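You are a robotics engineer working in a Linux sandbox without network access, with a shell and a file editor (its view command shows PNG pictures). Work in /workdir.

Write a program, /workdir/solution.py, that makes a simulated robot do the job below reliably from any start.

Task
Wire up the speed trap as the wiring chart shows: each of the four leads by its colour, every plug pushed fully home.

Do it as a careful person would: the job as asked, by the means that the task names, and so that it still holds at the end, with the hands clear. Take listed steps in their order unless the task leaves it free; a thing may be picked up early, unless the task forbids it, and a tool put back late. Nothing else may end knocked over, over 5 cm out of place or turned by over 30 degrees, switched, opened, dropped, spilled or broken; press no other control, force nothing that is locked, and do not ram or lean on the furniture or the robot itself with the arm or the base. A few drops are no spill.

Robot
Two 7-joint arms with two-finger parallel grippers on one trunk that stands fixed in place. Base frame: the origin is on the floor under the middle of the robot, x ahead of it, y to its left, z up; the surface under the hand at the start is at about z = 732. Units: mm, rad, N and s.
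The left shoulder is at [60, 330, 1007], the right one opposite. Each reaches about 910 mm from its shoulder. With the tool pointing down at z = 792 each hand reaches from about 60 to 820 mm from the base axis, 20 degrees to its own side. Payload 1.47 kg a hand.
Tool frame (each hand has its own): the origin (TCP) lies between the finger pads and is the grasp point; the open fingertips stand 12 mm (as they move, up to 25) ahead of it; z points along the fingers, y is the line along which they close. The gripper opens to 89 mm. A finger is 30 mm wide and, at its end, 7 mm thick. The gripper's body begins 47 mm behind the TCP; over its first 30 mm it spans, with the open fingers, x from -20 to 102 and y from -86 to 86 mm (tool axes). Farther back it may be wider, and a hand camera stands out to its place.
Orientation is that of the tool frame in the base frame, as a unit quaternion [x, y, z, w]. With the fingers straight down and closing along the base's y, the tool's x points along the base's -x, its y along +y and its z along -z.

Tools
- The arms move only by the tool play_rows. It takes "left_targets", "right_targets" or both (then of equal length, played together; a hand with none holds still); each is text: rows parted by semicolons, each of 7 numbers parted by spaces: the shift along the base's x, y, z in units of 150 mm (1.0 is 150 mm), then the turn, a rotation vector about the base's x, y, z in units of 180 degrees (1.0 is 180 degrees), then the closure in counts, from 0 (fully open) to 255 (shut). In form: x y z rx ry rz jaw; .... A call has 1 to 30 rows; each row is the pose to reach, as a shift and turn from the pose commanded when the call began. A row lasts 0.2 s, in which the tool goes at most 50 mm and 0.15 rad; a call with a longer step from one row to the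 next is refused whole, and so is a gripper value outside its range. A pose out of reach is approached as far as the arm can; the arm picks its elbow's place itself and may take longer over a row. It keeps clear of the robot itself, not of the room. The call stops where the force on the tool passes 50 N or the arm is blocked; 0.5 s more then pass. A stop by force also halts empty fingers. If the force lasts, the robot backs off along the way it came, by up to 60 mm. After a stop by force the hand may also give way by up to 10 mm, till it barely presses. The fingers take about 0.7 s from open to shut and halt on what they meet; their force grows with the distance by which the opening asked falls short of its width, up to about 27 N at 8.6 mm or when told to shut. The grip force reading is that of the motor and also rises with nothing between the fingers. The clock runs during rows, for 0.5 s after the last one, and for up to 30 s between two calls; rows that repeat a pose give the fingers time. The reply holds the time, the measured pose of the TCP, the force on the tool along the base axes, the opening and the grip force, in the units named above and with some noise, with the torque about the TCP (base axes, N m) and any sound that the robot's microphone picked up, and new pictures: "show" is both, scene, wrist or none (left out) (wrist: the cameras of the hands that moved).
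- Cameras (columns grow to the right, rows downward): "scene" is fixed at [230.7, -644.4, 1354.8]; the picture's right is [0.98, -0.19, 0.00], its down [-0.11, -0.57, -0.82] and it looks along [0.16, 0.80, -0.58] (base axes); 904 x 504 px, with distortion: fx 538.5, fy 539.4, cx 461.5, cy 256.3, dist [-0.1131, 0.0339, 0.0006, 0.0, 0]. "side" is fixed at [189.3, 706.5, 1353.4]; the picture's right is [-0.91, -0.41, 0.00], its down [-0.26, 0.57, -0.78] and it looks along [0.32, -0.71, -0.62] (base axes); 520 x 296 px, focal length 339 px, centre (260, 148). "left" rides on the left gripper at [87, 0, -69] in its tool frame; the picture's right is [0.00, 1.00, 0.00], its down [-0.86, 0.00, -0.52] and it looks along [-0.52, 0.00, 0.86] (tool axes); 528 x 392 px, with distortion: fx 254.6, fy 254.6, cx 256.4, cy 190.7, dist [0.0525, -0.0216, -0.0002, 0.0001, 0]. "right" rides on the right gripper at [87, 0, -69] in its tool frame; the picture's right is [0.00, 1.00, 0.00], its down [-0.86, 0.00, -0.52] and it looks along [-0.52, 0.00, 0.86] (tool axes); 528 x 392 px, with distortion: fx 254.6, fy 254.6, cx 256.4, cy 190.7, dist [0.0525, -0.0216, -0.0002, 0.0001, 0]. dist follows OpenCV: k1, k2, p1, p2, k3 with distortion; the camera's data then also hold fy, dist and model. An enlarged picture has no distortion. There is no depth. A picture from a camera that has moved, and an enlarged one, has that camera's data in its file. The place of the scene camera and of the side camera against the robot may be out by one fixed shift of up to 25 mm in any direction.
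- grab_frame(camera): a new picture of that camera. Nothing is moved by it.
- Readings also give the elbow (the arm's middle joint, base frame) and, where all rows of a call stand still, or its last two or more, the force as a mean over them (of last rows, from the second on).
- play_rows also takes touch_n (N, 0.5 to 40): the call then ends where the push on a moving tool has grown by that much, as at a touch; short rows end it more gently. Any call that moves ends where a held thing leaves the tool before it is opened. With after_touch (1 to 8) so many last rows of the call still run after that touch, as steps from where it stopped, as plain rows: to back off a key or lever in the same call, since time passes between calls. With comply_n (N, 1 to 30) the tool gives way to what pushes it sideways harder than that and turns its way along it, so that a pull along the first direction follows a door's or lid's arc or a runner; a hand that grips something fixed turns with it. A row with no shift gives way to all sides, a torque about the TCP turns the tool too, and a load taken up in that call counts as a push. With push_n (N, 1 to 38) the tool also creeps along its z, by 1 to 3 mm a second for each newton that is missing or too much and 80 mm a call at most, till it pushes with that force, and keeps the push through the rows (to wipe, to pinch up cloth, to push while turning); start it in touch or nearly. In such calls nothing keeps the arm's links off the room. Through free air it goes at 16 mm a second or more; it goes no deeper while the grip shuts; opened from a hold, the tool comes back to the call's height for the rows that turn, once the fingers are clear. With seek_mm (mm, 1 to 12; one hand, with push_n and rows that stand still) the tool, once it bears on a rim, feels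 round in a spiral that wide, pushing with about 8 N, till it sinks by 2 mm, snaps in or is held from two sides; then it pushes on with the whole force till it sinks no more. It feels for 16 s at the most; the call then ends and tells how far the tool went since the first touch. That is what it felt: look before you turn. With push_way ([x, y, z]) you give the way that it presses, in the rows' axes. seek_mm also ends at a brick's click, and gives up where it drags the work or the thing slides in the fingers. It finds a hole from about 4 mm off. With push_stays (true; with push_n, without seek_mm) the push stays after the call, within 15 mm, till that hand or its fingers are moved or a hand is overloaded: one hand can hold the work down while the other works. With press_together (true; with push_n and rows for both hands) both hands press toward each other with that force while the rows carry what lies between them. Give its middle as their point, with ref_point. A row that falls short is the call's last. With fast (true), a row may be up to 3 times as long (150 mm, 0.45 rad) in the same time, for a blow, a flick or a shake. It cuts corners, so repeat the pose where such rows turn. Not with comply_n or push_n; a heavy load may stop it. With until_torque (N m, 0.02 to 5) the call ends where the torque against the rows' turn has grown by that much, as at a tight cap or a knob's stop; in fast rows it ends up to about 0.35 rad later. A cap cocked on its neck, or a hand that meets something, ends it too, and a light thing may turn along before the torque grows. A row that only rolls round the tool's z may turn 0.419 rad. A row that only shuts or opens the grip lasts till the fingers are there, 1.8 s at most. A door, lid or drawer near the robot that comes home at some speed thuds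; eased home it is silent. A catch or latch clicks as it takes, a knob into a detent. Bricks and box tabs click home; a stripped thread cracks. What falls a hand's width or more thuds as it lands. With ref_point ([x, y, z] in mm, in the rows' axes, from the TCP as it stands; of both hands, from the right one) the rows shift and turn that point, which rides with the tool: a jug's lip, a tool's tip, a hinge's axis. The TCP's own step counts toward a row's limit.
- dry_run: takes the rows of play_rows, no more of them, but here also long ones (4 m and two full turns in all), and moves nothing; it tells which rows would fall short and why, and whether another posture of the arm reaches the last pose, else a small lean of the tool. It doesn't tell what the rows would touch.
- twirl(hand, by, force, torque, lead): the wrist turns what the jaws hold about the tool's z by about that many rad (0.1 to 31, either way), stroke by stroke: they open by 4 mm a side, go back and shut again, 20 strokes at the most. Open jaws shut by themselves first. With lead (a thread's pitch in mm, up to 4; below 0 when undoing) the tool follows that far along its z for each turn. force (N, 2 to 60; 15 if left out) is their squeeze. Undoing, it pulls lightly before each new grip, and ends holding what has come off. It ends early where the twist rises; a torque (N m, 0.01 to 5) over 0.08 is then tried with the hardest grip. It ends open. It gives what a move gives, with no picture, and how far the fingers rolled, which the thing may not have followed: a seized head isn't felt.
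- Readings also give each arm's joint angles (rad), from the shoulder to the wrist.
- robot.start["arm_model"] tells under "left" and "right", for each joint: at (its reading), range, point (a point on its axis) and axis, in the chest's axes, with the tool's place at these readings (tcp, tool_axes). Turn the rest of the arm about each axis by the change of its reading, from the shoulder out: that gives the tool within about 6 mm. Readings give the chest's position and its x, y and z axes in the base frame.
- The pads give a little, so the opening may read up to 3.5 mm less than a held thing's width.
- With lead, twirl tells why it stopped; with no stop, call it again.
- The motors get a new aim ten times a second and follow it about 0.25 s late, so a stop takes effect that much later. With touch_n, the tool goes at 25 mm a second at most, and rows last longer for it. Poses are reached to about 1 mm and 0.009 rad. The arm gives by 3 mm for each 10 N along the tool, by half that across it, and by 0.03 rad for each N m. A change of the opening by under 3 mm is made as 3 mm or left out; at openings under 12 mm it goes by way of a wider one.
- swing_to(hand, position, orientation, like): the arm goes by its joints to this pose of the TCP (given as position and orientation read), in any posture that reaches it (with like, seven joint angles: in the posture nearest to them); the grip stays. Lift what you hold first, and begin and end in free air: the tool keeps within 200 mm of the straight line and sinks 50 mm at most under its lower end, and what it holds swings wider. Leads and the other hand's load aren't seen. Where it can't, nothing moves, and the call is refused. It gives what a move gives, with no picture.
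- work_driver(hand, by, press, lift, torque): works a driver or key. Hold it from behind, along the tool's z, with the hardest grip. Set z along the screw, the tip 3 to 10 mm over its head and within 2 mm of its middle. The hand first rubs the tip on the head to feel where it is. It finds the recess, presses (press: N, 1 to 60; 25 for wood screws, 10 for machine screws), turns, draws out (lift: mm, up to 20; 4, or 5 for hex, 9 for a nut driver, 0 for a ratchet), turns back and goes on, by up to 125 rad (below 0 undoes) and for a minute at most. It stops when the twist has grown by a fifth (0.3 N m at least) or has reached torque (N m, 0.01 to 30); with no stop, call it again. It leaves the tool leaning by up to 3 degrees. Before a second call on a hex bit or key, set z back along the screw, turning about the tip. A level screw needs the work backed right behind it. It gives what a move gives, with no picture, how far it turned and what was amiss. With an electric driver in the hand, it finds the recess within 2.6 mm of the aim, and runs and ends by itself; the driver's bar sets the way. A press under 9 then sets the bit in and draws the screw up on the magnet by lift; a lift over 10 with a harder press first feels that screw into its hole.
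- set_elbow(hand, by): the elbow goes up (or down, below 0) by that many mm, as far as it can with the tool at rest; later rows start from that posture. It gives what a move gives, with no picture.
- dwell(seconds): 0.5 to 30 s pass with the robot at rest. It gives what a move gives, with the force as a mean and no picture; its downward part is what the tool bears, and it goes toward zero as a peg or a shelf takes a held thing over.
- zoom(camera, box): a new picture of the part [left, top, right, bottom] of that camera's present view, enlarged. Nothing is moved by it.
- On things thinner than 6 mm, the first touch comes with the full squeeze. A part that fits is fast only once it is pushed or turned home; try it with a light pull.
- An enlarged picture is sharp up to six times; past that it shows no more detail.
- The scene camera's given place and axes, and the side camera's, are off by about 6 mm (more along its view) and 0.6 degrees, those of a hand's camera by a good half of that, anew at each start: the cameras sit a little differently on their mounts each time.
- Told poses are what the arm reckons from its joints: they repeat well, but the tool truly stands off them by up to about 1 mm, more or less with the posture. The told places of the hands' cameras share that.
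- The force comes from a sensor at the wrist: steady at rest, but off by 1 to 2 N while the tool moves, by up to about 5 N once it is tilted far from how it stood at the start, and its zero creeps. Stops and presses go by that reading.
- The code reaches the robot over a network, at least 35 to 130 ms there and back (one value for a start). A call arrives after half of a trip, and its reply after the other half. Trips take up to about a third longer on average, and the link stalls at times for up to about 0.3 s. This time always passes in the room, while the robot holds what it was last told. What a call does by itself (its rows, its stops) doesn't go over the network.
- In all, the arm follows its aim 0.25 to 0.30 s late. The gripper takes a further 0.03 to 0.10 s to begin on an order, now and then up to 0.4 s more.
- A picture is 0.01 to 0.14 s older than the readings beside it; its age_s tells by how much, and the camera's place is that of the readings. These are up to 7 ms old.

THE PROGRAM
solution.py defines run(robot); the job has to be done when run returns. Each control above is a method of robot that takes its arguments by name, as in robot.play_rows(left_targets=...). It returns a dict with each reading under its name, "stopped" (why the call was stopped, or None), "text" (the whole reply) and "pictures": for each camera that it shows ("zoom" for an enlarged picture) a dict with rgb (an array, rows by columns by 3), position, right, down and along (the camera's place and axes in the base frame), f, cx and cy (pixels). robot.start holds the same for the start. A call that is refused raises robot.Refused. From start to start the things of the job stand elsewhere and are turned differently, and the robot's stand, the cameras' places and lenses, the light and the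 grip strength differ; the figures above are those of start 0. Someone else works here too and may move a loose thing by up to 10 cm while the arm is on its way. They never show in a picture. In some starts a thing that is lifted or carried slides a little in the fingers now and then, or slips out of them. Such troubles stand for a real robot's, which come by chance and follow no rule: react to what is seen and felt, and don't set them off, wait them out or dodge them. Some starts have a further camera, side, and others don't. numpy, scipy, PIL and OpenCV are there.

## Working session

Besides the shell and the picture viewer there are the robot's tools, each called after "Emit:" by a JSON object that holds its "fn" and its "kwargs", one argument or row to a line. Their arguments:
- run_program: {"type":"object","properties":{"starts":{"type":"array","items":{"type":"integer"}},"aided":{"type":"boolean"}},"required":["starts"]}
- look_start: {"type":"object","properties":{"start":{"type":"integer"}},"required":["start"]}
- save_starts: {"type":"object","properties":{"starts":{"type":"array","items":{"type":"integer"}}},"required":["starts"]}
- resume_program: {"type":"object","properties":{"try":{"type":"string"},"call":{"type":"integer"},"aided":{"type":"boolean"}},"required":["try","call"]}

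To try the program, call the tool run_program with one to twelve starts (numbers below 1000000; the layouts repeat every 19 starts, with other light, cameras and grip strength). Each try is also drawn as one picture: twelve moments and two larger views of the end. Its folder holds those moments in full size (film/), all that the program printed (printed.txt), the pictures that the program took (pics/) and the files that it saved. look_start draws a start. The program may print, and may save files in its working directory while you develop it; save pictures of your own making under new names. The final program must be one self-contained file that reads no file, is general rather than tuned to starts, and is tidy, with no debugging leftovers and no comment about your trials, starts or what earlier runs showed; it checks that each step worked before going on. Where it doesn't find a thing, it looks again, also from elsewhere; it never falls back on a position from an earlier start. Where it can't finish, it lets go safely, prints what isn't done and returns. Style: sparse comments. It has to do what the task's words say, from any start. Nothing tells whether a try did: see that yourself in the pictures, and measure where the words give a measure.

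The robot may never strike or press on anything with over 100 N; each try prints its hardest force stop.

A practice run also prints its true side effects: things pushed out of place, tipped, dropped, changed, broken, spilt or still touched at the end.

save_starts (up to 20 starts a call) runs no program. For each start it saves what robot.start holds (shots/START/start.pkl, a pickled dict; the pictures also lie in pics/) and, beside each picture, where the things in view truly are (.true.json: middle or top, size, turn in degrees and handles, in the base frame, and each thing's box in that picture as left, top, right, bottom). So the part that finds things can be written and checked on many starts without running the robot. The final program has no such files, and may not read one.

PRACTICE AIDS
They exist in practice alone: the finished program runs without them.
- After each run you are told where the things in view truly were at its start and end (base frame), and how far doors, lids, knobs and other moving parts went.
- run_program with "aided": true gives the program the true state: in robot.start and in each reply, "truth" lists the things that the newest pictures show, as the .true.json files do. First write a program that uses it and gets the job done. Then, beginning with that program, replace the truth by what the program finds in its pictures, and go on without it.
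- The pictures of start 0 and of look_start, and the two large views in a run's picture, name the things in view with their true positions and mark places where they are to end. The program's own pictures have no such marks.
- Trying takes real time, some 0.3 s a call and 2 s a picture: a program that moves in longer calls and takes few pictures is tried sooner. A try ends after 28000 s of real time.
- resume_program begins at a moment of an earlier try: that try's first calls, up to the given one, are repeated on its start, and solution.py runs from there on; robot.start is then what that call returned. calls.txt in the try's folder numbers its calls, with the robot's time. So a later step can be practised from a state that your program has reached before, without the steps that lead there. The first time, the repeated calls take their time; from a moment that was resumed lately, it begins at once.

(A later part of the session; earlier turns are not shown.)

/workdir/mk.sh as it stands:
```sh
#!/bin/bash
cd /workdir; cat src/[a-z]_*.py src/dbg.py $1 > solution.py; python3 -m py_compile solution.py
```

View /workdir/v/a.png

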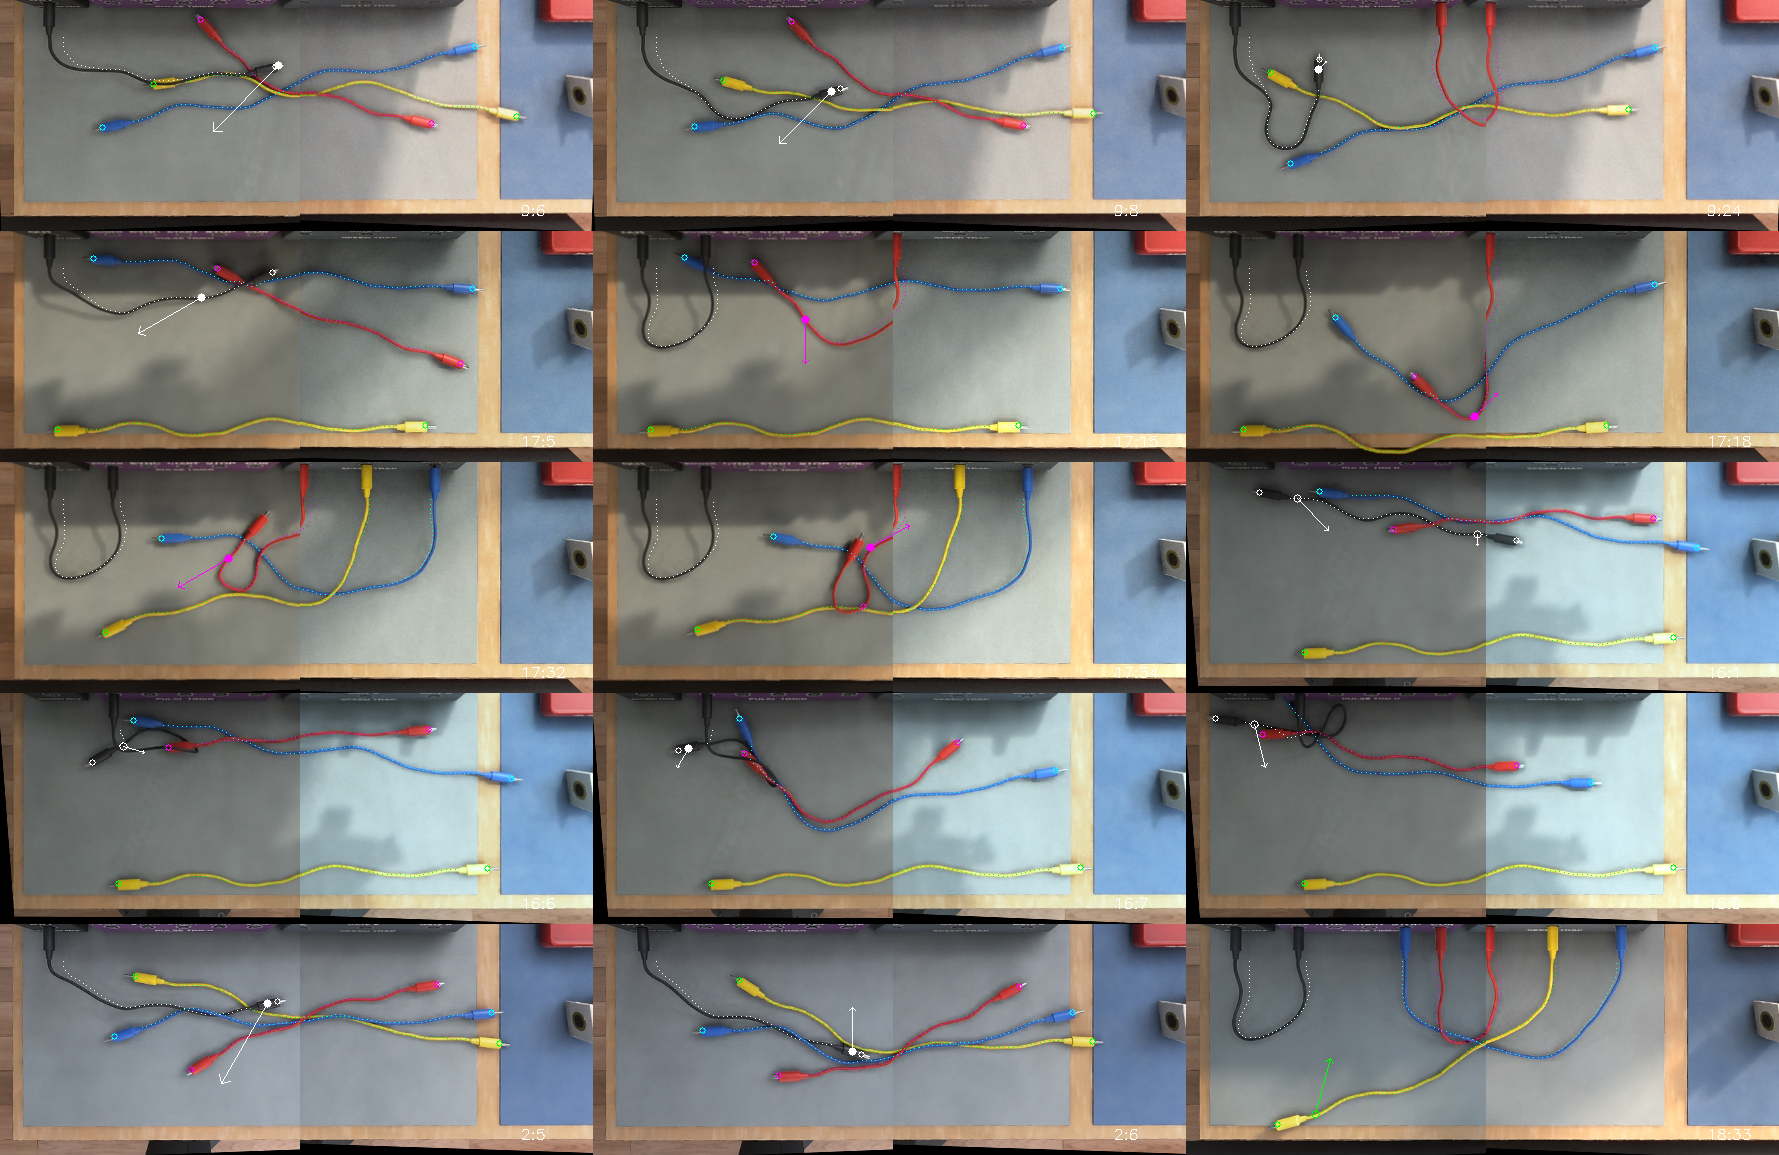

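```bash
cd /workdir && ./mk.sh && wc -l solution.py src/*.py && cat src/a_core.py src/b_panel.py
```

```text
  1320 solution.py
   273 src/a_core.py
   146 src/b_panel.py
   329 src/c_leads.py
   211 src/d_room.py
    18 src/dbg.py
   343 src/e_bench.py
  2640 total
"""Wires up the speed trap.

The hand cameras find the sockets and leads. A plug that can't be gripped is first slid free with the
fingertips; then it is gripped from above, carried to its socket and pushed home.
"""
from collections import namedtuple

import cv2
import numpy as np
from scipy import ndimage as ndi
from scipy.optimize import least_squares
from scipy.sparse import coo_matrix
from scipy.sparse.csgraph import dijkstra
from scipy.spatial.transform import Rotation

X, Y, UP = np.eye(3)
DOWN = np.diag([-1.0, 1.0, -1.0])
SURFACE = 732.0

# The hand camera in the tool frame, as built.
MOUNT_AT = np.array([86.7, 0.0, -69.5])
MOUNT_AXES = np.array([[0.0, -0.8558, -0.5173], [1.0, 0.0, 0.0], [0.0, -0.5173, 0.8558]])
PICTURE = np.array([528, 392])


class Trouble(Exception):
    """A step didn't work out."""


def turn(vector):
    return Rotation.from_rotvec(vector).as_matrix()


def rx(angle):
    return turn(angle * X)


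def ry(angle):
    return turn(angle * Y)


def rz(angle):
    return turn(angle * UP)


def unit(v):
    return v / np.maximum(np.linalg.norm(v, axis=-1, keepdims=True), 1e-9)


def heading(v):
    return float(np.arctan2(v[1], v[0]))


def angle_between(a, b):
    return Rotation.from_matrix(a @ b.T).magnitude()


def between(a, b, share):
    """The pose that share of the way from a to b."""
    spin = Rotation.from_matrix(b[1] @ a[1].T).as_rotvec()
    return a[0] + share * (b[0] - a[0]), turn(share * spin) @ a[1]


def ramp(x, low, high):
    return np.clip((x - low) / (high - low), 0, 1)


def corners(xs, ys, zs):
    return np.array([[x, y, z] for x in xs for y in ys for z in zs], float)


def at_height(point, z):
    return np.array([point[0], point[1], z], float)


def counts(opening):
    """Closure count for an opening in mm."""
    return int(round(np.interp(opening, [0, 6, 12, 18.9, 26.1, 36.9, 54, 88.8],
                               [255, 240, 220, 200, 180, 150, 100, 0])))


def tips(opening):
    """How far the fingertips stand ahead of the TCP."""
    return np.sqrt(60 ** 2 - (opening / 2 - 7) ** 2) - 35


class Frame:
    """An upright frame, given in the base frame."""

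    def __init__(self, origin=(0, 0, 0), yaw=0.0):
        self.origin, self.yaw, self.axes = np.array(origin, float), yaw, rz(yaw)

    def base(self, local):
        return self.origin + np.asarray(local, float) @ self.axes.T

    def local(self, points):
        return (np.asarray(points, float) - self.origin) @ self.axes


class View:
    """A hand camera's picture, placed in a frame; fix is a shift and a turn of the camera in its own axes."""

    def __init__(self, picture, frame=Frame(), fix=np.zeros(6), opening=89.0):
        self.picture, self.rgb, self.opening = picture, picture["rgb"], opening
        u, _, v = np.linalg.svd(np.array([picture[k] for k in ("right", "down", "along")], float).T)
        self.told_axes = frame.axes.T @ u @ v
        self.told_at = frame.local(picture["position"])
        self.at = self.told_at + self.told_axes @ fix[:3]
        self.axes = self.told_axes @ turn(fix[3:])
        self.f = np.array([picture["f"], picture.get("fy", picture["f"])], float)
        self.centre = np.array([picture["cx"], picture["cy"]], float)
        self.dist = np.array(picture.get("dist", np.zeros(5)), float)

    def project(self, points):
        c = (np.asarray(points, float) - self.at) @ self.axes
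        depth = np.maximum(c[..., 2], 1e-3)
        x, y = c[..., 0] / depth, c[..., 1] / depth
        r = x * x + y * y
        if self.dist.any():
            k1, k2, p1, p2, k3 = self.dist
            g = 1 + r * (k1 + r * (k2 + r * k3))
            x, y = x * g + 2 * p1 * x * y + p2 * (r + 2 * x * x), y * g + p1 * (r + 2 * y * y) + 2 * p2 * x * y
        uv = np.stack([x, y], -1) * self.f + self.centre
        return np.where((r > 2.2)[..., None], -1e4, uv)

    def rays(self, uv):
        uv = np.asarray(uv, float)
        n = cv2.undistortPoints(((uv - self.centre) / self.f).reshape(-1, 1, 2), np.eye(3), self.dist)
        n = n.reshape(uv.shape)
        return unit(np.concatenate([n, np.ones_like(n[..., :1])], -1) @ self.axes.T)

    def on_level(self, uv, z):
        d = self.rays(uv)
        return self.at + d * ((z - self.at[2]) / np.minimum(d[..., 2], -1e-3))[..., None]

    def shade(self, solids):
        """The pixels that convex solids, given by their corners, cover."""
        mask = np.zeros(self.rgb.shape[:2], np.uint8)
        for points in solids:
            c = (points - self.at) @ self.axes
            uv = c[:, :2] / np.maximum(c[:, 2:], 10) * self.f + self.centre
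            cv2.fillConvexPoly(mask, cv2.convexHull(np.round(uv).astype(np.int32)), 1)
        return mask > 0

    def fingers(self, margin=1.5):
        """The pixels that the camera's own fingers cover."""
        axes, inner, tip = self.told_axes @ MOUNT_AXES.T, self.opening / 2, tips(self.opening)
        parts = [corners((-16 - margin, 16 + margin), (s * (inner - margin), s * (inner + thick + margin)), zs)
                 for s in (1, -1) for thick, zs in ((7, (tip + margin, tip - 12)), (14, (tip - 11, tip - 50)))]
        return self.shade([self.told_at + (p - MOUNT_AT) @ axes.T for p in parts])

    def sample(self, image, points, outside=0.0):
        """Values of an image at a 2-D array of points."""
        uv = self.project(points).astype(np.float32)
        return cv2.remap(image, uv[..., 0], uv[..., 1], cv2.INTER_LINEAR,
                         borderMode=cv2.BORDER_CONSTANT, borderValue=(outside,) * 4)


class Hand:
    """An arm with its camera. Poses and forces are in its frame: the units' frame, once it has seen them."""

    def __init__(self, robot, name):
        self.robot, self.name = robot, name
        self.side = 1 if name == "left" else -1
        self.jaw = 0
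        self.frame, self.fix, self.sockets, self.socket_views = Frame(), np.zeros(6), None, []
        self.lens = robot.start["pictures"][name]
        self.offsets = []
        self.read(robot.start)
        self.match(self.lens)

    def read(self, reply):
        get = lambda key: reply[f"{self.name}_{key}"]
        self.told_at = np.array(get("position"), float)
        self.told_axes = Rotation.from_quat(get("orientation")).as_matrix()
        self.told_force = np.array(reply.get(f"{self.name}_mean force", get("contact_force")), float)
        self.opening = float(get("gripper_width"))
        self.squeeze = float(get("finger_force"))
        self.joints = np.array(get("joint angles"), float)

    def match(self, picture):
        """Ties the pose readings to the camera's place, by which everything is measured."""
        view = View(picture)
        self.offsets.append(self.told_at - view.at + view.axes @ MOUNT_AXES.T @ MOUNT_AT)
        self.bias = np.median(self.offsets, axis=0)

    @property
    def at(self):
        return self.frame.local(self.told_at - self.bias)

    @property
    def axes(self):
        return self.frame.axes.T @ self.told_axes

    @property
    def force(self):
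        return self.told_force @ self.frame.axes

    def look(self):
        picture = self.robot.grab_frame(camera=self.name)["pictures"][self.name]
        self.match(picture)
        return View(picture, self.frame, self.fix, self.opening)

    def zoom(self, box):
        picture = self.robot.zoom(camera=self.name, box=[int(round(b)) for b in box])["pictures"]["zoom"]
        return View(picture, self.frame, self.fix, self.opening)

    def zoom_on(self, point, times):
        right, down, along = (self.told_axes @ MOUNT_AXES).T
        place = self.told_at - self.bias + self.told_axes @ MOUNT_AT
        camera = View({**self.lens, "position": place, "right": right, "down": down, "along": along},
                      self.frame, self.fix)
        half = PICTURE / times / 2
        uv = np.clip(camera.project(point), half, PICTURE - half)
        return self.zoom(np.r_[uv - half, uv + half])

    def rows(self, poses):
        steps = [np.r_[self.frame.axes @ (at - self.at) / 150,
                       self.frame.axes @ Rotation.from_matrix(axes @ self.axes.T).as_rotvec() / np.pi]
                 for at, axes in poses]
        return ";".join(" ".join(f"{v:.6f}" for v in step) + f" {self.jaw}" for step in steps)

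    def can_reach(self, poses):
        reply = self.robot.dry_run(**{f"{self.name}_targets": self.rows(poses)})
        dbg("    dry", self.name, np.round(poses[-1][0]), {k: v for k, v in reply.items() if "short" in k})  #DBG
        return not reply.get(f"{self.name} hand would fall short")

    def go(self, at=None, axes=None, **options):
        return move({self: (self.at if at is None else at, self.axes if axes is None else axes)}, **options)

    def swing(self, at, axes, like):
        """Goes to a pose by the joints, into the posture nearest to like."""
        turned = Rotation.from_matrix(self.frame.axes @ axes).as_quat()
        self.read(self.robot.swing_to(hand=self.name, position=self.frame.base(at).tolist(),
                                      orientation=turned.tolist(), like=list(like)))
        dbg("    swing", self.name, self.joints)  #DBG

    def reach(self, at, axes=None, **options):
        """As go, but the pose has to be reached."""
        axes = self.axes if axes is None else axes
        self.go(at, axes, **options)
        self.expect(at, axes)

    def expect(self, at, axes):
        if np.linalg.norm(at - self.at) > 6 or angle_between(axes, self.axes) > 0.06:
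            raise Trouble(f"the {self.name} hand fell short")


def move(goals, step=45.0, spin=0.14, hold=0, opening=None, **options):
    """Moves one or both hands straight to their poses and returns the last reply."""
    starts = {h: (h.at, h.axes) for h in goals}
    n = max(1, *(int(np.ceil(max(np.linalg.norm(at - h.at) / step, angle_between(axes, h.axes) / spin)))
                 for h, (at, axes) in goals.items()))
    shares = [min(k / n, 1.0) for k in range(1, n + hold + 1)]
    for first in range(0, len(shares), 28):
        targets = {}
        for h, goal in goals.items():
            if opening is not None:
                h.jaw = counts(opening)
            targets[f"{h.name}_targets"] = h.rows([between(starts[h], goal, s) for s in shares[first:first + 28]])
        reply = next(iter(goals)).robot.play_rows(**targets, **options)
        for h in goals:
            h.read(reply)
            dbg_move(h, goals[h], reply)  #DBG
        if reply["stopped"]:
            break
    return reply


def aim(target, distance, axes, row=150):
    """The tool pose with these axes whose camera sees the target at that distance and picture row."""
    ray = axes @ MOUNT_AXES @ unit(np.array([0.0, (row - 191) / 255, 1.0]))
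    return target - distance * ray - axes @ MOUNT_AT, axes


# The units' frame has its origin on the table under the timer's middle socket, x into the units
# and y along their row.
SOCKETS = {"battery OUT": 158, "timer POWER": 84, "timer SYNC": 42, "timer START": 0, "timer STOP": -42,
           "timer COIL": -84, "trap COIL": -165, "trap GATE A": -240, "trap GATE B": -320}
ROW = np.array(list(SOCKETS.values()), float)
SOCKET_HEIGHT = 36.0
HOLES = corners([0], ROW, [SOCKET_HEIGHT])
RING = 8.6


def rough_panel(views):
    """The purple timer's lower front edge, or None."""
    points = []
    for view in views:
        h, s, v = cv2.split(cv2.cvtColor(cv2.GaussianBlur(view.rgb, (3, 3), 0), cv2.COLOR_RGB2HSV))
        mask = ((h > 128) & (h < 160) & (s > 70) & (v > 25)).astype(np.uint8)
        mask = cv2.morphologyEx(mask, cv2.MORPH_OPEN, np.ones((3, 3), np.uint8))
        _, labels, stats, _ = cv2.connectedComponentsWithStats(mask)
        rows, columns = np.nonzero((stats[labels, 4] > 400) & (labels > 0))
        if len(rows):
            points.append(view.on_level(np.c_[columns, rows], SURFACE))
    if not points:
        return None
    points = np.vstack(points)
    best = None
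    for yaw in np.radians(np.arange(-25, 26)):
        depth, along, _ = (points @ rz(yaw)).T
        front = np.percentile(depth, 0.2)
        edge = along[depth < front + 6]
        if best is None or len(edge) > best[0]:
            best = len(edge), yaw, front, np.percentile(edge, [1, 99])
    _, yaw, front, ends = best
    if not 150 < ends[1] - ends[0] < 260:
        return None
    return Frame(rz(yaw) @ [front, ends.mean(), SURFACE], yaw)


def fit_ring(view, centre, panel):
    """The middle of a socket's white ring near centre, or None."""
    grey = view.rgb.min(-1).astype(np.float32)
    angles = np.linspace(0, 2 * np.pi, 48, endpoint=False)
    radii = np.arange(5.8, 11.5, 0.1)
    basis = np.c_[np.ones(48), np.cos(angles), np.sin(angles)]
    spokes = basis[:, 1:] @ panel.axes[:, 1:].T
    k = np.arange(48)
    for _ in range(3):
        profile = view.sample(grey, centre + spokes[:, None] * radii[None, :, None])
        profile = ndi.gaussian_filter1d(profile, 3, axis=1)
        i = profile[:, 8:-8].argmax(1) + 8
        inner, peak, outer = profile[k, i - 1], profile[k, i], profile[k, i + 1]
        radius = radii[i] + 0.1 * np.clip(0.5 * (inner - outer) / np.minimum(inner - 2 * peak + outer, -1e-6), -1, 1)
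        contrast = peak - np.maximum(profile[:, :10].min(1), profile[:, -10:].min(1))
        seen = contrast > max(5, 0.4 * np.median(contrast))
        if seen.sum() < 30:
            return None
        weight = seen * 1.0
        for _ in range(5):
            circle = np.linalg.lstsq(basis * weight[:, None], radius * weight, rcond=None)[0]
            error = radius - basis @ circle
            weight = seen / np.hypot(1, error / 0.2)
        centre = centre + panel.axes[:, 1:] @ circle[1:]
    if (seen & (abs(error) < 0.45)).sum() < 38 or abs(circle[0] - RING) > 1:
        return None
    return centre


def find_rings(view, panel):
    """{socket number: pixel} for the socket rings in a view."""
    cell = 0.5
    ys, zs = np.arange(ROW[-1] - 60, ROW[0] + 60, cell), np.arange(0, 72, cell)
    y, z = np.meshgrid(ys, zs)
    face = view.sample(view.rgb, panel.base(np.stack([0 * y, y, z], -1))).min(-1)
    r = np.hypot(*np.mgrid[-24:25, -24:25]) * cell
    parts = [np.exp(-0.5 * ((r - RING) / 0.7) ** 2), (r > 4.8) & (r < 6.6), (r > 10.4) & (r < 11.9)]
    pattern = sum(w * p / p.sum() for w, p in zip((1, -0.7, -0.3), parts)).astype(np.float32)
    score = np.pad(cv2.matchTemplate(np.log(face.astype(np.float32) + 15), pattern, cv2.TM_CCOEFF_NORMED), 24)
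    rings = {}
    for i, j in np.argwhere((score == ndi.maximum_filter(score, 30)) & (score > 0.35)):
        number = int(np.argmin(abs(ROW - ys[j])))
        centre = fit_ring(view, panel.base([0, ys[j], zs[i]]), panel)
        if centre is not None and abs(ROW[number] - ys[j]) < 19:
            rings[number] = view.project(centre)
    return rings


def adjust(views, panel, floor=None):
    """Fits the camera's mounting error and the sockets' places to all views of their rings.

    floor is the table's height, if the hand has felt it.
    """
    seen = [(view, number, view.rays(uv) @ view.axes)
            for view in views for number, uv in find_rings(view, panel).items()]
    if len(seen) < 14 or len({id(s[0]) for s in seen}) < 4 or len({s[1] for s in seen}) < 6:
        return None
    at = np.array([s[0].told_at for s in seen])
    axes = np.array([s[0].told_axes for s in seen])
    numbers = np.array([s[1] for s in seen])
    rays = np.array([s[2] for s in seen])

    def unpack(x):
        fitted = Frame(panel.origin + x[6:9], panel.yaw + x[9] / 100)
        return np.r_[x[:3], x[3:6] / 100], fitted, fitted.base(HOLES) + x[10:].reshape(-1, 3)

    def misses(x):
        fix, _, sockets = unpack(x)
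        c = (np.einsum("nji,nj->ni", axes, sockets[numbers] - at) - fix[:3]) @ turn(fix[3:])
        return c - rays * (c * rays).sum(1, keepdims=True)

    def residuals(x):
        m = misses(x).ravel() / 0.25
        felt = 0 if floor is None else (panel.origin[2] + x[8] - floor) / 0.15
        return np.r_[m / (1 + (m / 3) ** 2) ** 0.25, x[:3] / [3, 3, 5], x[3:6] / 0.5, x[6:10] / 50, x[10:] / 0.4, felt]

    x = least_squares(residuals, np.zeros(10 + 3 * len(ROW))).x
    dbg("adjust", len(seen), np.bincount(numbers), np.round(x[:10], 2), np.median(np.linalg.norm(misses(x), axis=1)))  #DBG
    if np.median(np.linalg.norm(misses(x), axis=1)) > 0.6:
        return None
    return unpack(x)


def fit_hand(hand, panel, fix=np.zeros(6), floor=None):
    """Sets the hand's camera fix, frame and sockets from its views of the sockets; tells whether they sufficed."""
    result = adjust([View(picture, fix=fix) for picture in hand.socket_views], panel, floor)
    if result:
        hand.fix, hand.frame, sockets = result
        hand.sockets = dict(zip(SOCKETS, hand.frame.local(sockets)))
    return bool(result)


def calibrate(hand, panel):
    """Looks at the sockets from several sides, and from further ones if need be."""
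    s = hand.side
    middle = 40 if s > 0 else -170
    looks = [(0, 230, 0, 0.6), (70 * s, 190, 0, 0.8), (-70 * s, 200, 0.55 * s, 0.55), (-140 * s, 210, 0, 0.6),
             (0, 230, 0, 0.15), (40 * s, 200, -0.4 * s, 0.55)]
    spare = [(-60, 190, 0, 0.9), (60, 190, 0.3 * s, 0.9), (0, 260, -0.2 * s, 0.9), (-100 * s, 190, 0.3 * s, 0.7)]
    for batch in (looks, spare):
        for along, distance, yaw, tilt in batch:
            hand.go(*aim(panel.base([0, middle + along, SOCKET_HEIGHT]), distance,
                         rz(panel.yaw + yaw) @ ry(-tilt) @ DOWN), hold=2, opening=89)
            hand.socket_views.append(hand.look().picture)
        if fit_hand(hand, panel):
            return
    raise Trouble(f"the {hand.name} camera doesn't find the sockets")
```

```bash
cd /workdir && cat src/c_leads.py
```

```text
COLOURS = ("black", "red", "blue", "yellow")
LAYERS = COLOURS + ("metal",)
PIN = {"black": 10.0, "red": 10.0, "blue": 14.0, "yellow": 14.0}
CABLE = {"black": 270.0, "red": 270.0, "blue": 432.0, "yellow": 416.0}
BODY, RADIUS, TAIL = 28.0, 6.0, 38.0  # lengths count back from the plug's shoulder
CABLE_RADIUS = 2.0

# The units as boxes in their frame: x from, x to, y from, y to, top.
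UNITS = np.array([[0, 100, 124, 192, 71], [0, 122, -107, 107, 96], [0, 72, -356, -125, 67],
                  [8, 64, -352, -130, 118]], float)
FIELD = (-300, 0, -560, 250)
CELL = 2.0
LEVELS = np.arange(2.0, 72.0, 3.0)


def excess(image, width, hidden=None):
    """How far each pixel stands above its surroundings, for things narrower than width pixels."""
    shrink = max(1, int(width / 17))
    disc = cv2.getStructuringElement(cv2.MORPH_ELLIPSE, (int(width / shrink) | 1,) * 2)
    small = cv2.GaussianBlur(image, (0, 0), 0.7 * shrink)[::shrink, ::shrink]
    if hidden is not None:
        hidden = hidden[::shrink, ::shrink]
        floor = np.where(hidden, -9, cv2.erode(np.where(hidden, 9, small).astype(np.float32), disc))
    else:
        floor = cv2.erode(small, disc)
    return image - cv2.resize(cv2.dilate(floor.astype(np.float32), disc), image.shape[::-1])


def colour_scores(view, distance):
    """How much each pixel looks like a lead of each colour, or like a pin; NaN where that can't be seen."""
    mm = view.f[0] / distance
    fingers = view.fingers()
    units = fingers | view.shade([corners((x0 - 1, x1), (y0, y1), (0, top)) for x0, x1, y0, y1, top in UNITS])
    logs = np.log(cv2.GaussianBlur(view.rgb.astype(np.float32), (0, 0), 0.6) + 10)
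    neutral = (np.ptp(logs, axis=2) < 0.25) & ~units
    if neutral.sum() > 1000:
        logs -= np.median(logs[neutral] - logs[neutral].mean(1, keepdims=True), axis=0)
    r, g, b = logs.transpose(2, 0, 1)
    red = ramp(r - g, 0.25, 0.65) * ramp(r - 2 * g + b, 0.1, 0.35)
    yellow = ramp(g - b - 1.2 * (r - g), 0.04, 0.12 + 0.35 * ramp(-g, -5.5, -5.3)) * ramp(r - b, 0.1, 0.25)
    glare = cv2.morphologyEx(yellow, cv2.MORPH_CLOSE, np.ones((int(8 * mm) | 1,) * 2, np.uint8))
    yellow = np.where(view.rgb[..., :2].min(2) > 243, glare, yellow)
    blue = ramp(excess(b - r, 24 * mm), 0.1, 0.45) * ramp(b - r, 0.2, 0.55) * ramp(g - r, 0.03, 0.18)
    dark, chroma = -logs.max(2), np.ptp(logs, axis=2)
    contact = cv2.GaussianBlur(np.maximum(np.maximum(red, yellow), blue), (0, 0), 3 * mm)
    black = ramp(0.8 * excess(dark, 24 * mm, units) + 0.7 * excess(dark, 9 * mm, units) - 0.5 * contact, 0.15, 0.55)
    black *= 1 - ramp(chroma, 0.18, 0.35)
    metal = ramp(excess(logs.min(2), 10 * mm, units), 0.08, 0.35) * (1 - ramp(chroma, 0.25, 0.5))
    scores = np.dstack([black, red, blue, yellow, metal]).astype(np.float32)
    scores[fingers] = np.nan
    scores[units, 0] = scores[units, 4] = np.nan
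    return scores


class Plug:
    """A plug by its shoulder (where the pin begins) and the way that the pin points."""

    def __init__(self, colour, shoulder, way, score=0.0):
        self.colour, self.shoulder, self.way, self.score = colour, np.array(shoulder, float), unit(way), score

    def point(self, s):
        return self.shoulder + np.multiply.outer(s, self.way)

    def outline(self, eye):
        """Points on the silhouette as seen from eye, and their outward normals."""
        sight = unit(self.point(-13.0) - eye)
        across = unit(np.cross(self.way, sight))
        away = np.cross(across, self.way)
        body, taper = np.linspace(-BODY + 2, -2, 9), np.linspace(-TAIL + 1.5, -BODY - 2.5, 4)
        radii = np.r_[np.full(9, RADIUS), np.interp(taper, [-TAIL, -BODY], [2.9, 4.4])]
        middle = self.point(np.r_[body, taper])
        points = [middle + side * radii[:, None] * across for side in (1, -1)]
        normals = [np.tile(side * across, (13, 1)) for side in (1, -1)]
        forward = unit(self.way - sight * (self.way @ sight))
        lean = np.sign(self.way @ sight) * np.sign(away @ sight)
        for s, end, offsets in ((-0.2, 1, (-4.6, -3.8, 3.8, 4.6)), (-BODY + 0.2, -1, (-5.1, 5.1))):
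            y = np.array(offsets)[:, None]
            rim = y * across - end * lean * np.sqrt(5.8 ** 2 - y ** 2) * away
            tangent = np.cross(self.way, rim)
            normal = unit(np.cross(tangent, sight))
            points.append(self.point(s) + rim)
            normals.append(normal * np.sign(normal @ forward * end)[:, None])
        return np.vstack(points), np.vstack(normals)


class Seen:
    """Several views of the place around middle, with their colour scores."""

    def __init__(self, views, middle):
        self.views = views
        self.scores = [colour_scores(v, (middle - v.at) @ v.axes[:, 2]) for v in views]
        self.layers = [dict(zip(LAYERS, cv2.split(s))) for s in self.scores]

    def volume(self):
        """Colour scores of the cells over the table (level, x, y, colour), as all views that see them agree."""
        shape = int((FIELD[1] - FIELD[0]) / CELL), int((FIELD[3] - FIELD[2]) / CELL)
        total = np.zeros((len(LEVELS), *shape, 4), np.float32)
        count = np.zeros_like(total)
        for view, score in zip(self.views, self.scores):
            valid = np.isfinite(score[..., :4]).astype(np.float32)
            score = np.nan_to_num(score[..., :4])
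            evidence = np.log(np.maximum(score, 0.3 * score[..., 1:].max(-1, keepdims=True)) + 0.03) * valid
            lens = np.array([[view.f[0], 0, view.centre[0]], [0, view.f[1], view.centre[1]], [0, 0, 1]])
            for i, z in enumerate(LEVELS):
                plane = lens @ view.axes.T @ np.c_[Y * CELL, X * CELL, [FIELD[0], FIELD[2], z] - view.at]
                for into, image in ((total, evidence), (count, valid)):
                    into[i] += cv2.warpPerspective(image, plane, shape[::-1],
                                                   flags=cv2.INTER_LINEAR | cv2.WARP_INVERSE_MAP)
        return np.exp(total / np.maximum(count, 0.1)) * ramp(count, 1.0, 2.0)

    def mean(self, layer, shoulders, ways, stations):
        """A layer's mean over the views at stations (along, across) of plugs at these poses."""
        values = []
        for view, layers in zip(self.views, self.layers):
            across = unit(np.cross(ways, shoulders - view.at))
            points = (shoulders[:, None] + stations[None, :, :1] * ways[:, None]
                      + stations[None, :, 1:] * across[:, None])
            values.append(view.sample(layers[layer], points, np.nan))
        known = np.isfinite(values)
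        return np.where(known, values, 0).sum(0) / np.maximum(known.sum(0), 1)

    def likeness(self, colour, shoulders, ways):
        """How well plugs at these poses match the pictures: about 1 for a clear match."""
        stations = np.array([(s, y) for s in (-3, -8, -13, -18, -23) for y in (-4.2, 0, 4.2)]
                            + [(-29, -2), (-29, 2), (-33, 0), (-36, 0), (-41, 0)]
                            + [(s, y) for s in (-3, -10, -17, -24) for y in (-8.2, 8.2)]
                            + [(s, y) for s in (-32, -36) for y in (-6.2, 6.2)]
                            + [(s, y) for s in (5, 8) for y in (-4.5, 0, 4.5)])
        weights = np.r_[[0.65 / 15] * 15, [0.35 / 5] * 5, [-0.45 / 8] * 8, [-0.2 / 4] * 4, [-0.35 / 6] * 6]
        score = self.mean(colour, shoulders, ways, stations) @ weights
        if colour == "black":
            pin = np.array([(3.0, 0), (5, 0), (7.5, 0), (-3, 0), (13, 0)])
            score += self.mean("metal", shoulders, ways, pin) @ [0.13, 0.13, 0.13, -0.1, -0.1]
        return score

    def refine(self, plug, reach=3.0, level=None):
        """Fits a plug to its edges in the views; level, if given, is the height at which it probably lies."""
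        steps = np.linspace(-1, 1, 41)
        for span in (reach, reach, reach * 0.6, reach * 0.4):
            rows, targets, weights = [], [], []
            side = unit(np.cross(UP, plug.way))
            lift = np.cross(plug.way, side)
            middle = plug.point(-13.0)
            for view, layers in zip(self.views, self.layers):
                points, normals = plug.outline(view.at)
                profile = view.sample(layers[plug.colour],
                                      points[:, None] + span * steps[None, :, None] * normals[:, None], np.nan)
                known = np.isfinite(profile).all(1)
                fall = -ndi.gaussian_filter1d(np.nan_to_num(profile), 10 * 0.6 / span, axis=1, order=1) * 20 / span
                best = (fall * (1 - 0.3 * steps ** 2)).argmax(1)
                strength = fall[np.arange(len(best)), best] * known * (best > 0) * (best < 40)
                arm = (points - middle) @ plug.way
                rows.append(np.c_[normals, arm * (normals @ side), arm * (normals @ lift)])
                targets.append(span * steps[best])
                weights.append(ramp(strength, 0.08, 0.3))
            rows, targets, weights = np.vstack(rows), np.concatenate(targets), np.concatenate(weights)
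            rows = np.c_[rows, np.ones(len(rows))]
            prior = np.diag([0.05, 0.05, 0.3, 1.0, 4.0, 2.0])
            wish = np.array([0, 0, 0 if level is None else 0.3 * (level - middle[2]), 0, -4.0 * plug.way[2], 0])
            w = weights
            for _ in range(4):
                x = np.linalg.lstsq(np.vstack([rows * w[:, None], prior]), np.r_[targets * w, wish], rcond=None)[0]
                w = weights / np.hypot(1, (targets - rows @ x) / 0.4)
            way = unit(plug.way + x[3] * side + x[4] * lift)
            plug = Plug(plug.colour, middle + x[:3] + 13 * way, way)
        plug.score = float(self.likeness(plug.colour, plug.shoulder[None], plug.way[None])[0])
        return plug

    def search(self, colour, around, spread, yaws, heights=(0.0,), step=2.0):
        """The best matching level plug with its middle near a point."""
        grid = np.arange(-spread, spread + 0.1, step)
        x, y, z, yaw = (a.ravel() for a in np.meshgrid(grid, grid, heights, yaws))
        ways = np.c_[np.cos(yaw), np.sin(yaw), 0 * yaw]
        shoulders = around + np.c_[x, y, z] + 13 * ways
        scores = np.concatenate([self.likeness(colour, shoulders[i:i + 20000], ways[i:i + 20000])
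                                 for i in range(0, len(ways), 20000)])
        best = scores.argmax()
        return Plug(colour, shoulders[best], ways[best], float(scores[best]))

    def settle(self, plug, level=None):
        """A roughly placed plug, placed well."""
        middle = plug.point(-13.0)
        heights = np.maximum(np.array([-4, -2, 0, 2]), RADIUS - 2 - middle[2])
        plug = self.search(plug.colour, middle, 2, heading(plug.way) + np.radians([-8, -4, 0, 4, 8]), heights, 1)
        refined = self.refine(plug, level=level)
        return refined if refined.score > plug.score - 0.08 else plug


def cell_points(level, i, j):
    return np.stack([FIELD[0] + i * CELL, FIELD[2] + j * CELL, LEVELS[level]], -1)


def find_plugs(seen, volume, colour):
    """Plug-shaped things of a colour, best first."""
    thick = ndi.gaussian_filter(volume, (1.0, 2.0, 2.0), mode="nearest") * (1 - 0.002 * LEVELS[:, None, None])
    flat = thick.max(0)
    peaks = np.argwhere((flat == ndi.maximum_filter(flat, 7)) & (flat > 0.2))
    plugs = []
    for i, j in sorted(peaks, key=lambda p: -flat[tuple(p)])[:14]:
        around = cell_points(thick[:, i, j].argmax(), i, j)
        around[2] = max(around[2], RADIUS)
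        plug = seen.search(colour, around, 9, np.radians(np.arange(0, 360, 12)), step=3)
        if plug.score > 0.25:
            plugs.append(seen.settle(plug))
    kept = []
    for plug in sorted(plugs, key=lambda p: -p.score):
        if plug.score > 0.4 and all(np.linalg.norm(plug.point(-13.0) - p.point(-13.0)) > 11.5 for p in kept):
            kept.append(plug)
    return kept


def run_lengths(points):
    return np.r_[0, np.cumsum(np.linalg.norm(np.diff(points, axis=0), axis=1))]


class Tracer:
    """Cheapest ways along the cells of one colour."""

    def __init__(self, volume):
        self.volume = volume
        self.flat = ndi.gaussian_filter(volume.max(0), 0.6)
        cost = 1 + 14 * (1 - ramp(self.flat, 0.05, 0.8)) ** 2
        index = np.arange(cost.size).reshape(cost.shape)
        pairs = [(index[:-1], index[1:], 1), (index[:, :-1], index[:, 1:], 1),
                 (index[:-1, :-1], index[1:, 1:], 1.414), (index[:-1, 1:], index[1:, :-1], 1.414)]
        a, b = (np.concatenate([p[k].ravel() for p in pairs]) for k in (0, 1))
        length = np.concatenate([np.full(p[0].size, p[2] * CELL) for p in pairs])
        self.graph = coo_matrix((length * (cost.flat[a] + cost.flat[b]) / 2, (a, b)), (cost.size,) * 2).tocsr()
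        self.trees = {}

    def node(self, point):
        x, y, _ = point
        cell = np.round([(x - FIELD[0]) / CELL, (y - FIELD[2]) / CELL]).astype(int)
        return np.ravel_multi_index(cell, self.flat.shape, mode="clip")

    def trace(self, start, end=None):
        """Points every 3 mm along the cable from start, and how clearly each is seen. With no end, as far as it goes."""
        first = self.node(start)
        if first not in self.trees:
            self.trees[first] = dijkstra(self.graph, False, first, return_predecessors=True)
        cost, before = self.trees[first]
        if end is None:
            gain = np.zeros(cost.size)
            for n in np.argsort(cost)[1:np.count_nonzero(cost < 1200)]:
                gain[n] = gain[before[n]] + self.flat.flat[n] - 0.35
            nodes = [int(gain.argmax())]
        else:
            nodes = [self.node(end)]
        while before[nodes[-1]] >= 0:
            nodes.append(before[nodes[-1]])
        i, j = np.unravel_index(nodes[::-1], self.flat.shape)
        column = self.volume[:, i, j].T - 0.002 * LEVELS
        jump = 0.24 * np.subtract.outer(*[np.arange(len(LEVELS))] * 2) ** 2
        value, back = -0.01 * (LEVELS - start[2]) ** 2, []
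        for here in column:
            options = value[None] - jump
            back.append(options.argmax(1))
            value = options.max(1) + here
        levels = [int(value.argmax())]
        for b in back[:0:-1]:
            levels.append(b[levels[-1]])
        points = cell_points(np.array(levels[::-1]), i, j)
        points = ndi.gaussian_filter1d(points, 1.5, axis=0, mode="nearest")
        run = run_lengths(points)
        at = np.linspace(0, run[-1], max(2, int(round(run[-1] / 3)) + 1))
        return np.stack([np.interp(at, run, p) for p in points.T], -1), np.interp(at, run, self.flat[i, j])


class Lead:
    """A lead's cable, from the first of its plugs to the second; None stands for a plug that isn't seen.

    The first homed plugs are in their sockets.
    """

    def __init__(self, colour, plugs, tracer, homed):
        self.colour, self.plugs, self.homed = colour, list(plugs), homed
        first, second = plugs
        self.cable, clear = tracer.trace(first.point(-TAIL), second and second.point(-TAIL))
        surplus = run_lengths(self.cable)[-1] - CABLE[colour]
        if second:
            surplus = max(surplus, -45)  # a trace skips the loop where a cable crosses itself
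        leaving = [unit(c[min(5, len(c) - 1)] - c[0]) @ -p.way
                   for p, c in zip(plugs, (self.cable, self.cable[::-1])) if p]
        self.score = (sum(min(p.score, 1.0) if p else 0.3 for p in plugs) + 2 * ramp(clear, 0.1, 0.5).mean()
                      - max(0, abs(surplus) - (12 if second else 45)) / 60
                      - sum(ramp(-np.array(leaving), -0.7, 0.3)))

    def cable_from(self, k):
        return self.cable[::-1] if k else self.cable

    def guess(self):
        """Where the unseen plug may be: beyond the last of the cable that shows."""
        way = unit(self.cable[-1] - self.cable[max(-8, -len(self.cable))] + 1e-3 * Y)
        return Plug(self.colour, at_height(self.cable[-1] + TAIL * way, RADIUS), way * [1, 1, 0] + 1e-3 * Y)

    def balls(self, without=None, skip=12):
        """The lead as balls (x, y, z, radius); without: a plug to leave out with so many cable points."""
        cable = self.cable if without is None else self.cable_from(without)[skip:]
        balls = [np.c_[cable, np.full(len(cable), CABLE_RADIUS)]]
        for k, plug in enumerate(self.plugs):
            if plug and k != without:
                s = np.array([-36, -32, -28, -22, -18, -13, -8, -4, 3, 6, PIN[self.colour] - 2])
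                balls.append(np.c_[plug.point(s), [3, 4, 4.5] + [RADIUS] * 5 + [2.5] * 3])
        return np.vstack(balls)


def find_lead(seen, volume, colour, home=()):
    """The best lead of a colour, given those of its plugs that are known to be in their sockets."""
    tracer = Tracer(volume)
    if len(home) == 2:
        return Lead(colour, home, tracer, len(home))
    loose = [p for p in find_plugs(seen, volume, colour)
             if all(np.linalg.norm(p.point(-13.0) - h.point(-13.0)) > 15 for h in home)][:6]
    firsts = list(home) or loose[:4]
    pairs = [(a, b) for k, a in enumerate(firsts) for b in (loose if home else loose[k + 1:])]
    leads = [Lead(colour, pair, tracer, len(home)) for pair in pairs]
    for first in firsts[:2]:
        leads.append(Lead(colour, (first, None), tracer, len(home)))
        cable = leads[-1].cable
        end = np.searchsorted(run_lengths(cable), CABLE[colour] - 5)
        if run_lengths(cable)[-1] > CABLE[colour] - 25:
            way = unit((cable[end - 1] - cable[end - 8]) * [1, 1, 0])
            around = at_height(cable[end - 1] + 30 * way, max(RADIUS, cable[end - 1, 2]))
            second = seen.settle(seen.search(colour, around, 18, heading(way) + np.radians(np.arange(-40, 41, 10)), step=3))
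            if second.score > 0.4:
                leads.append(Lead(colour, (first, second), tracer, len(home)))
    return max(leads, key=lambda lead: lead.score, default=None)
```

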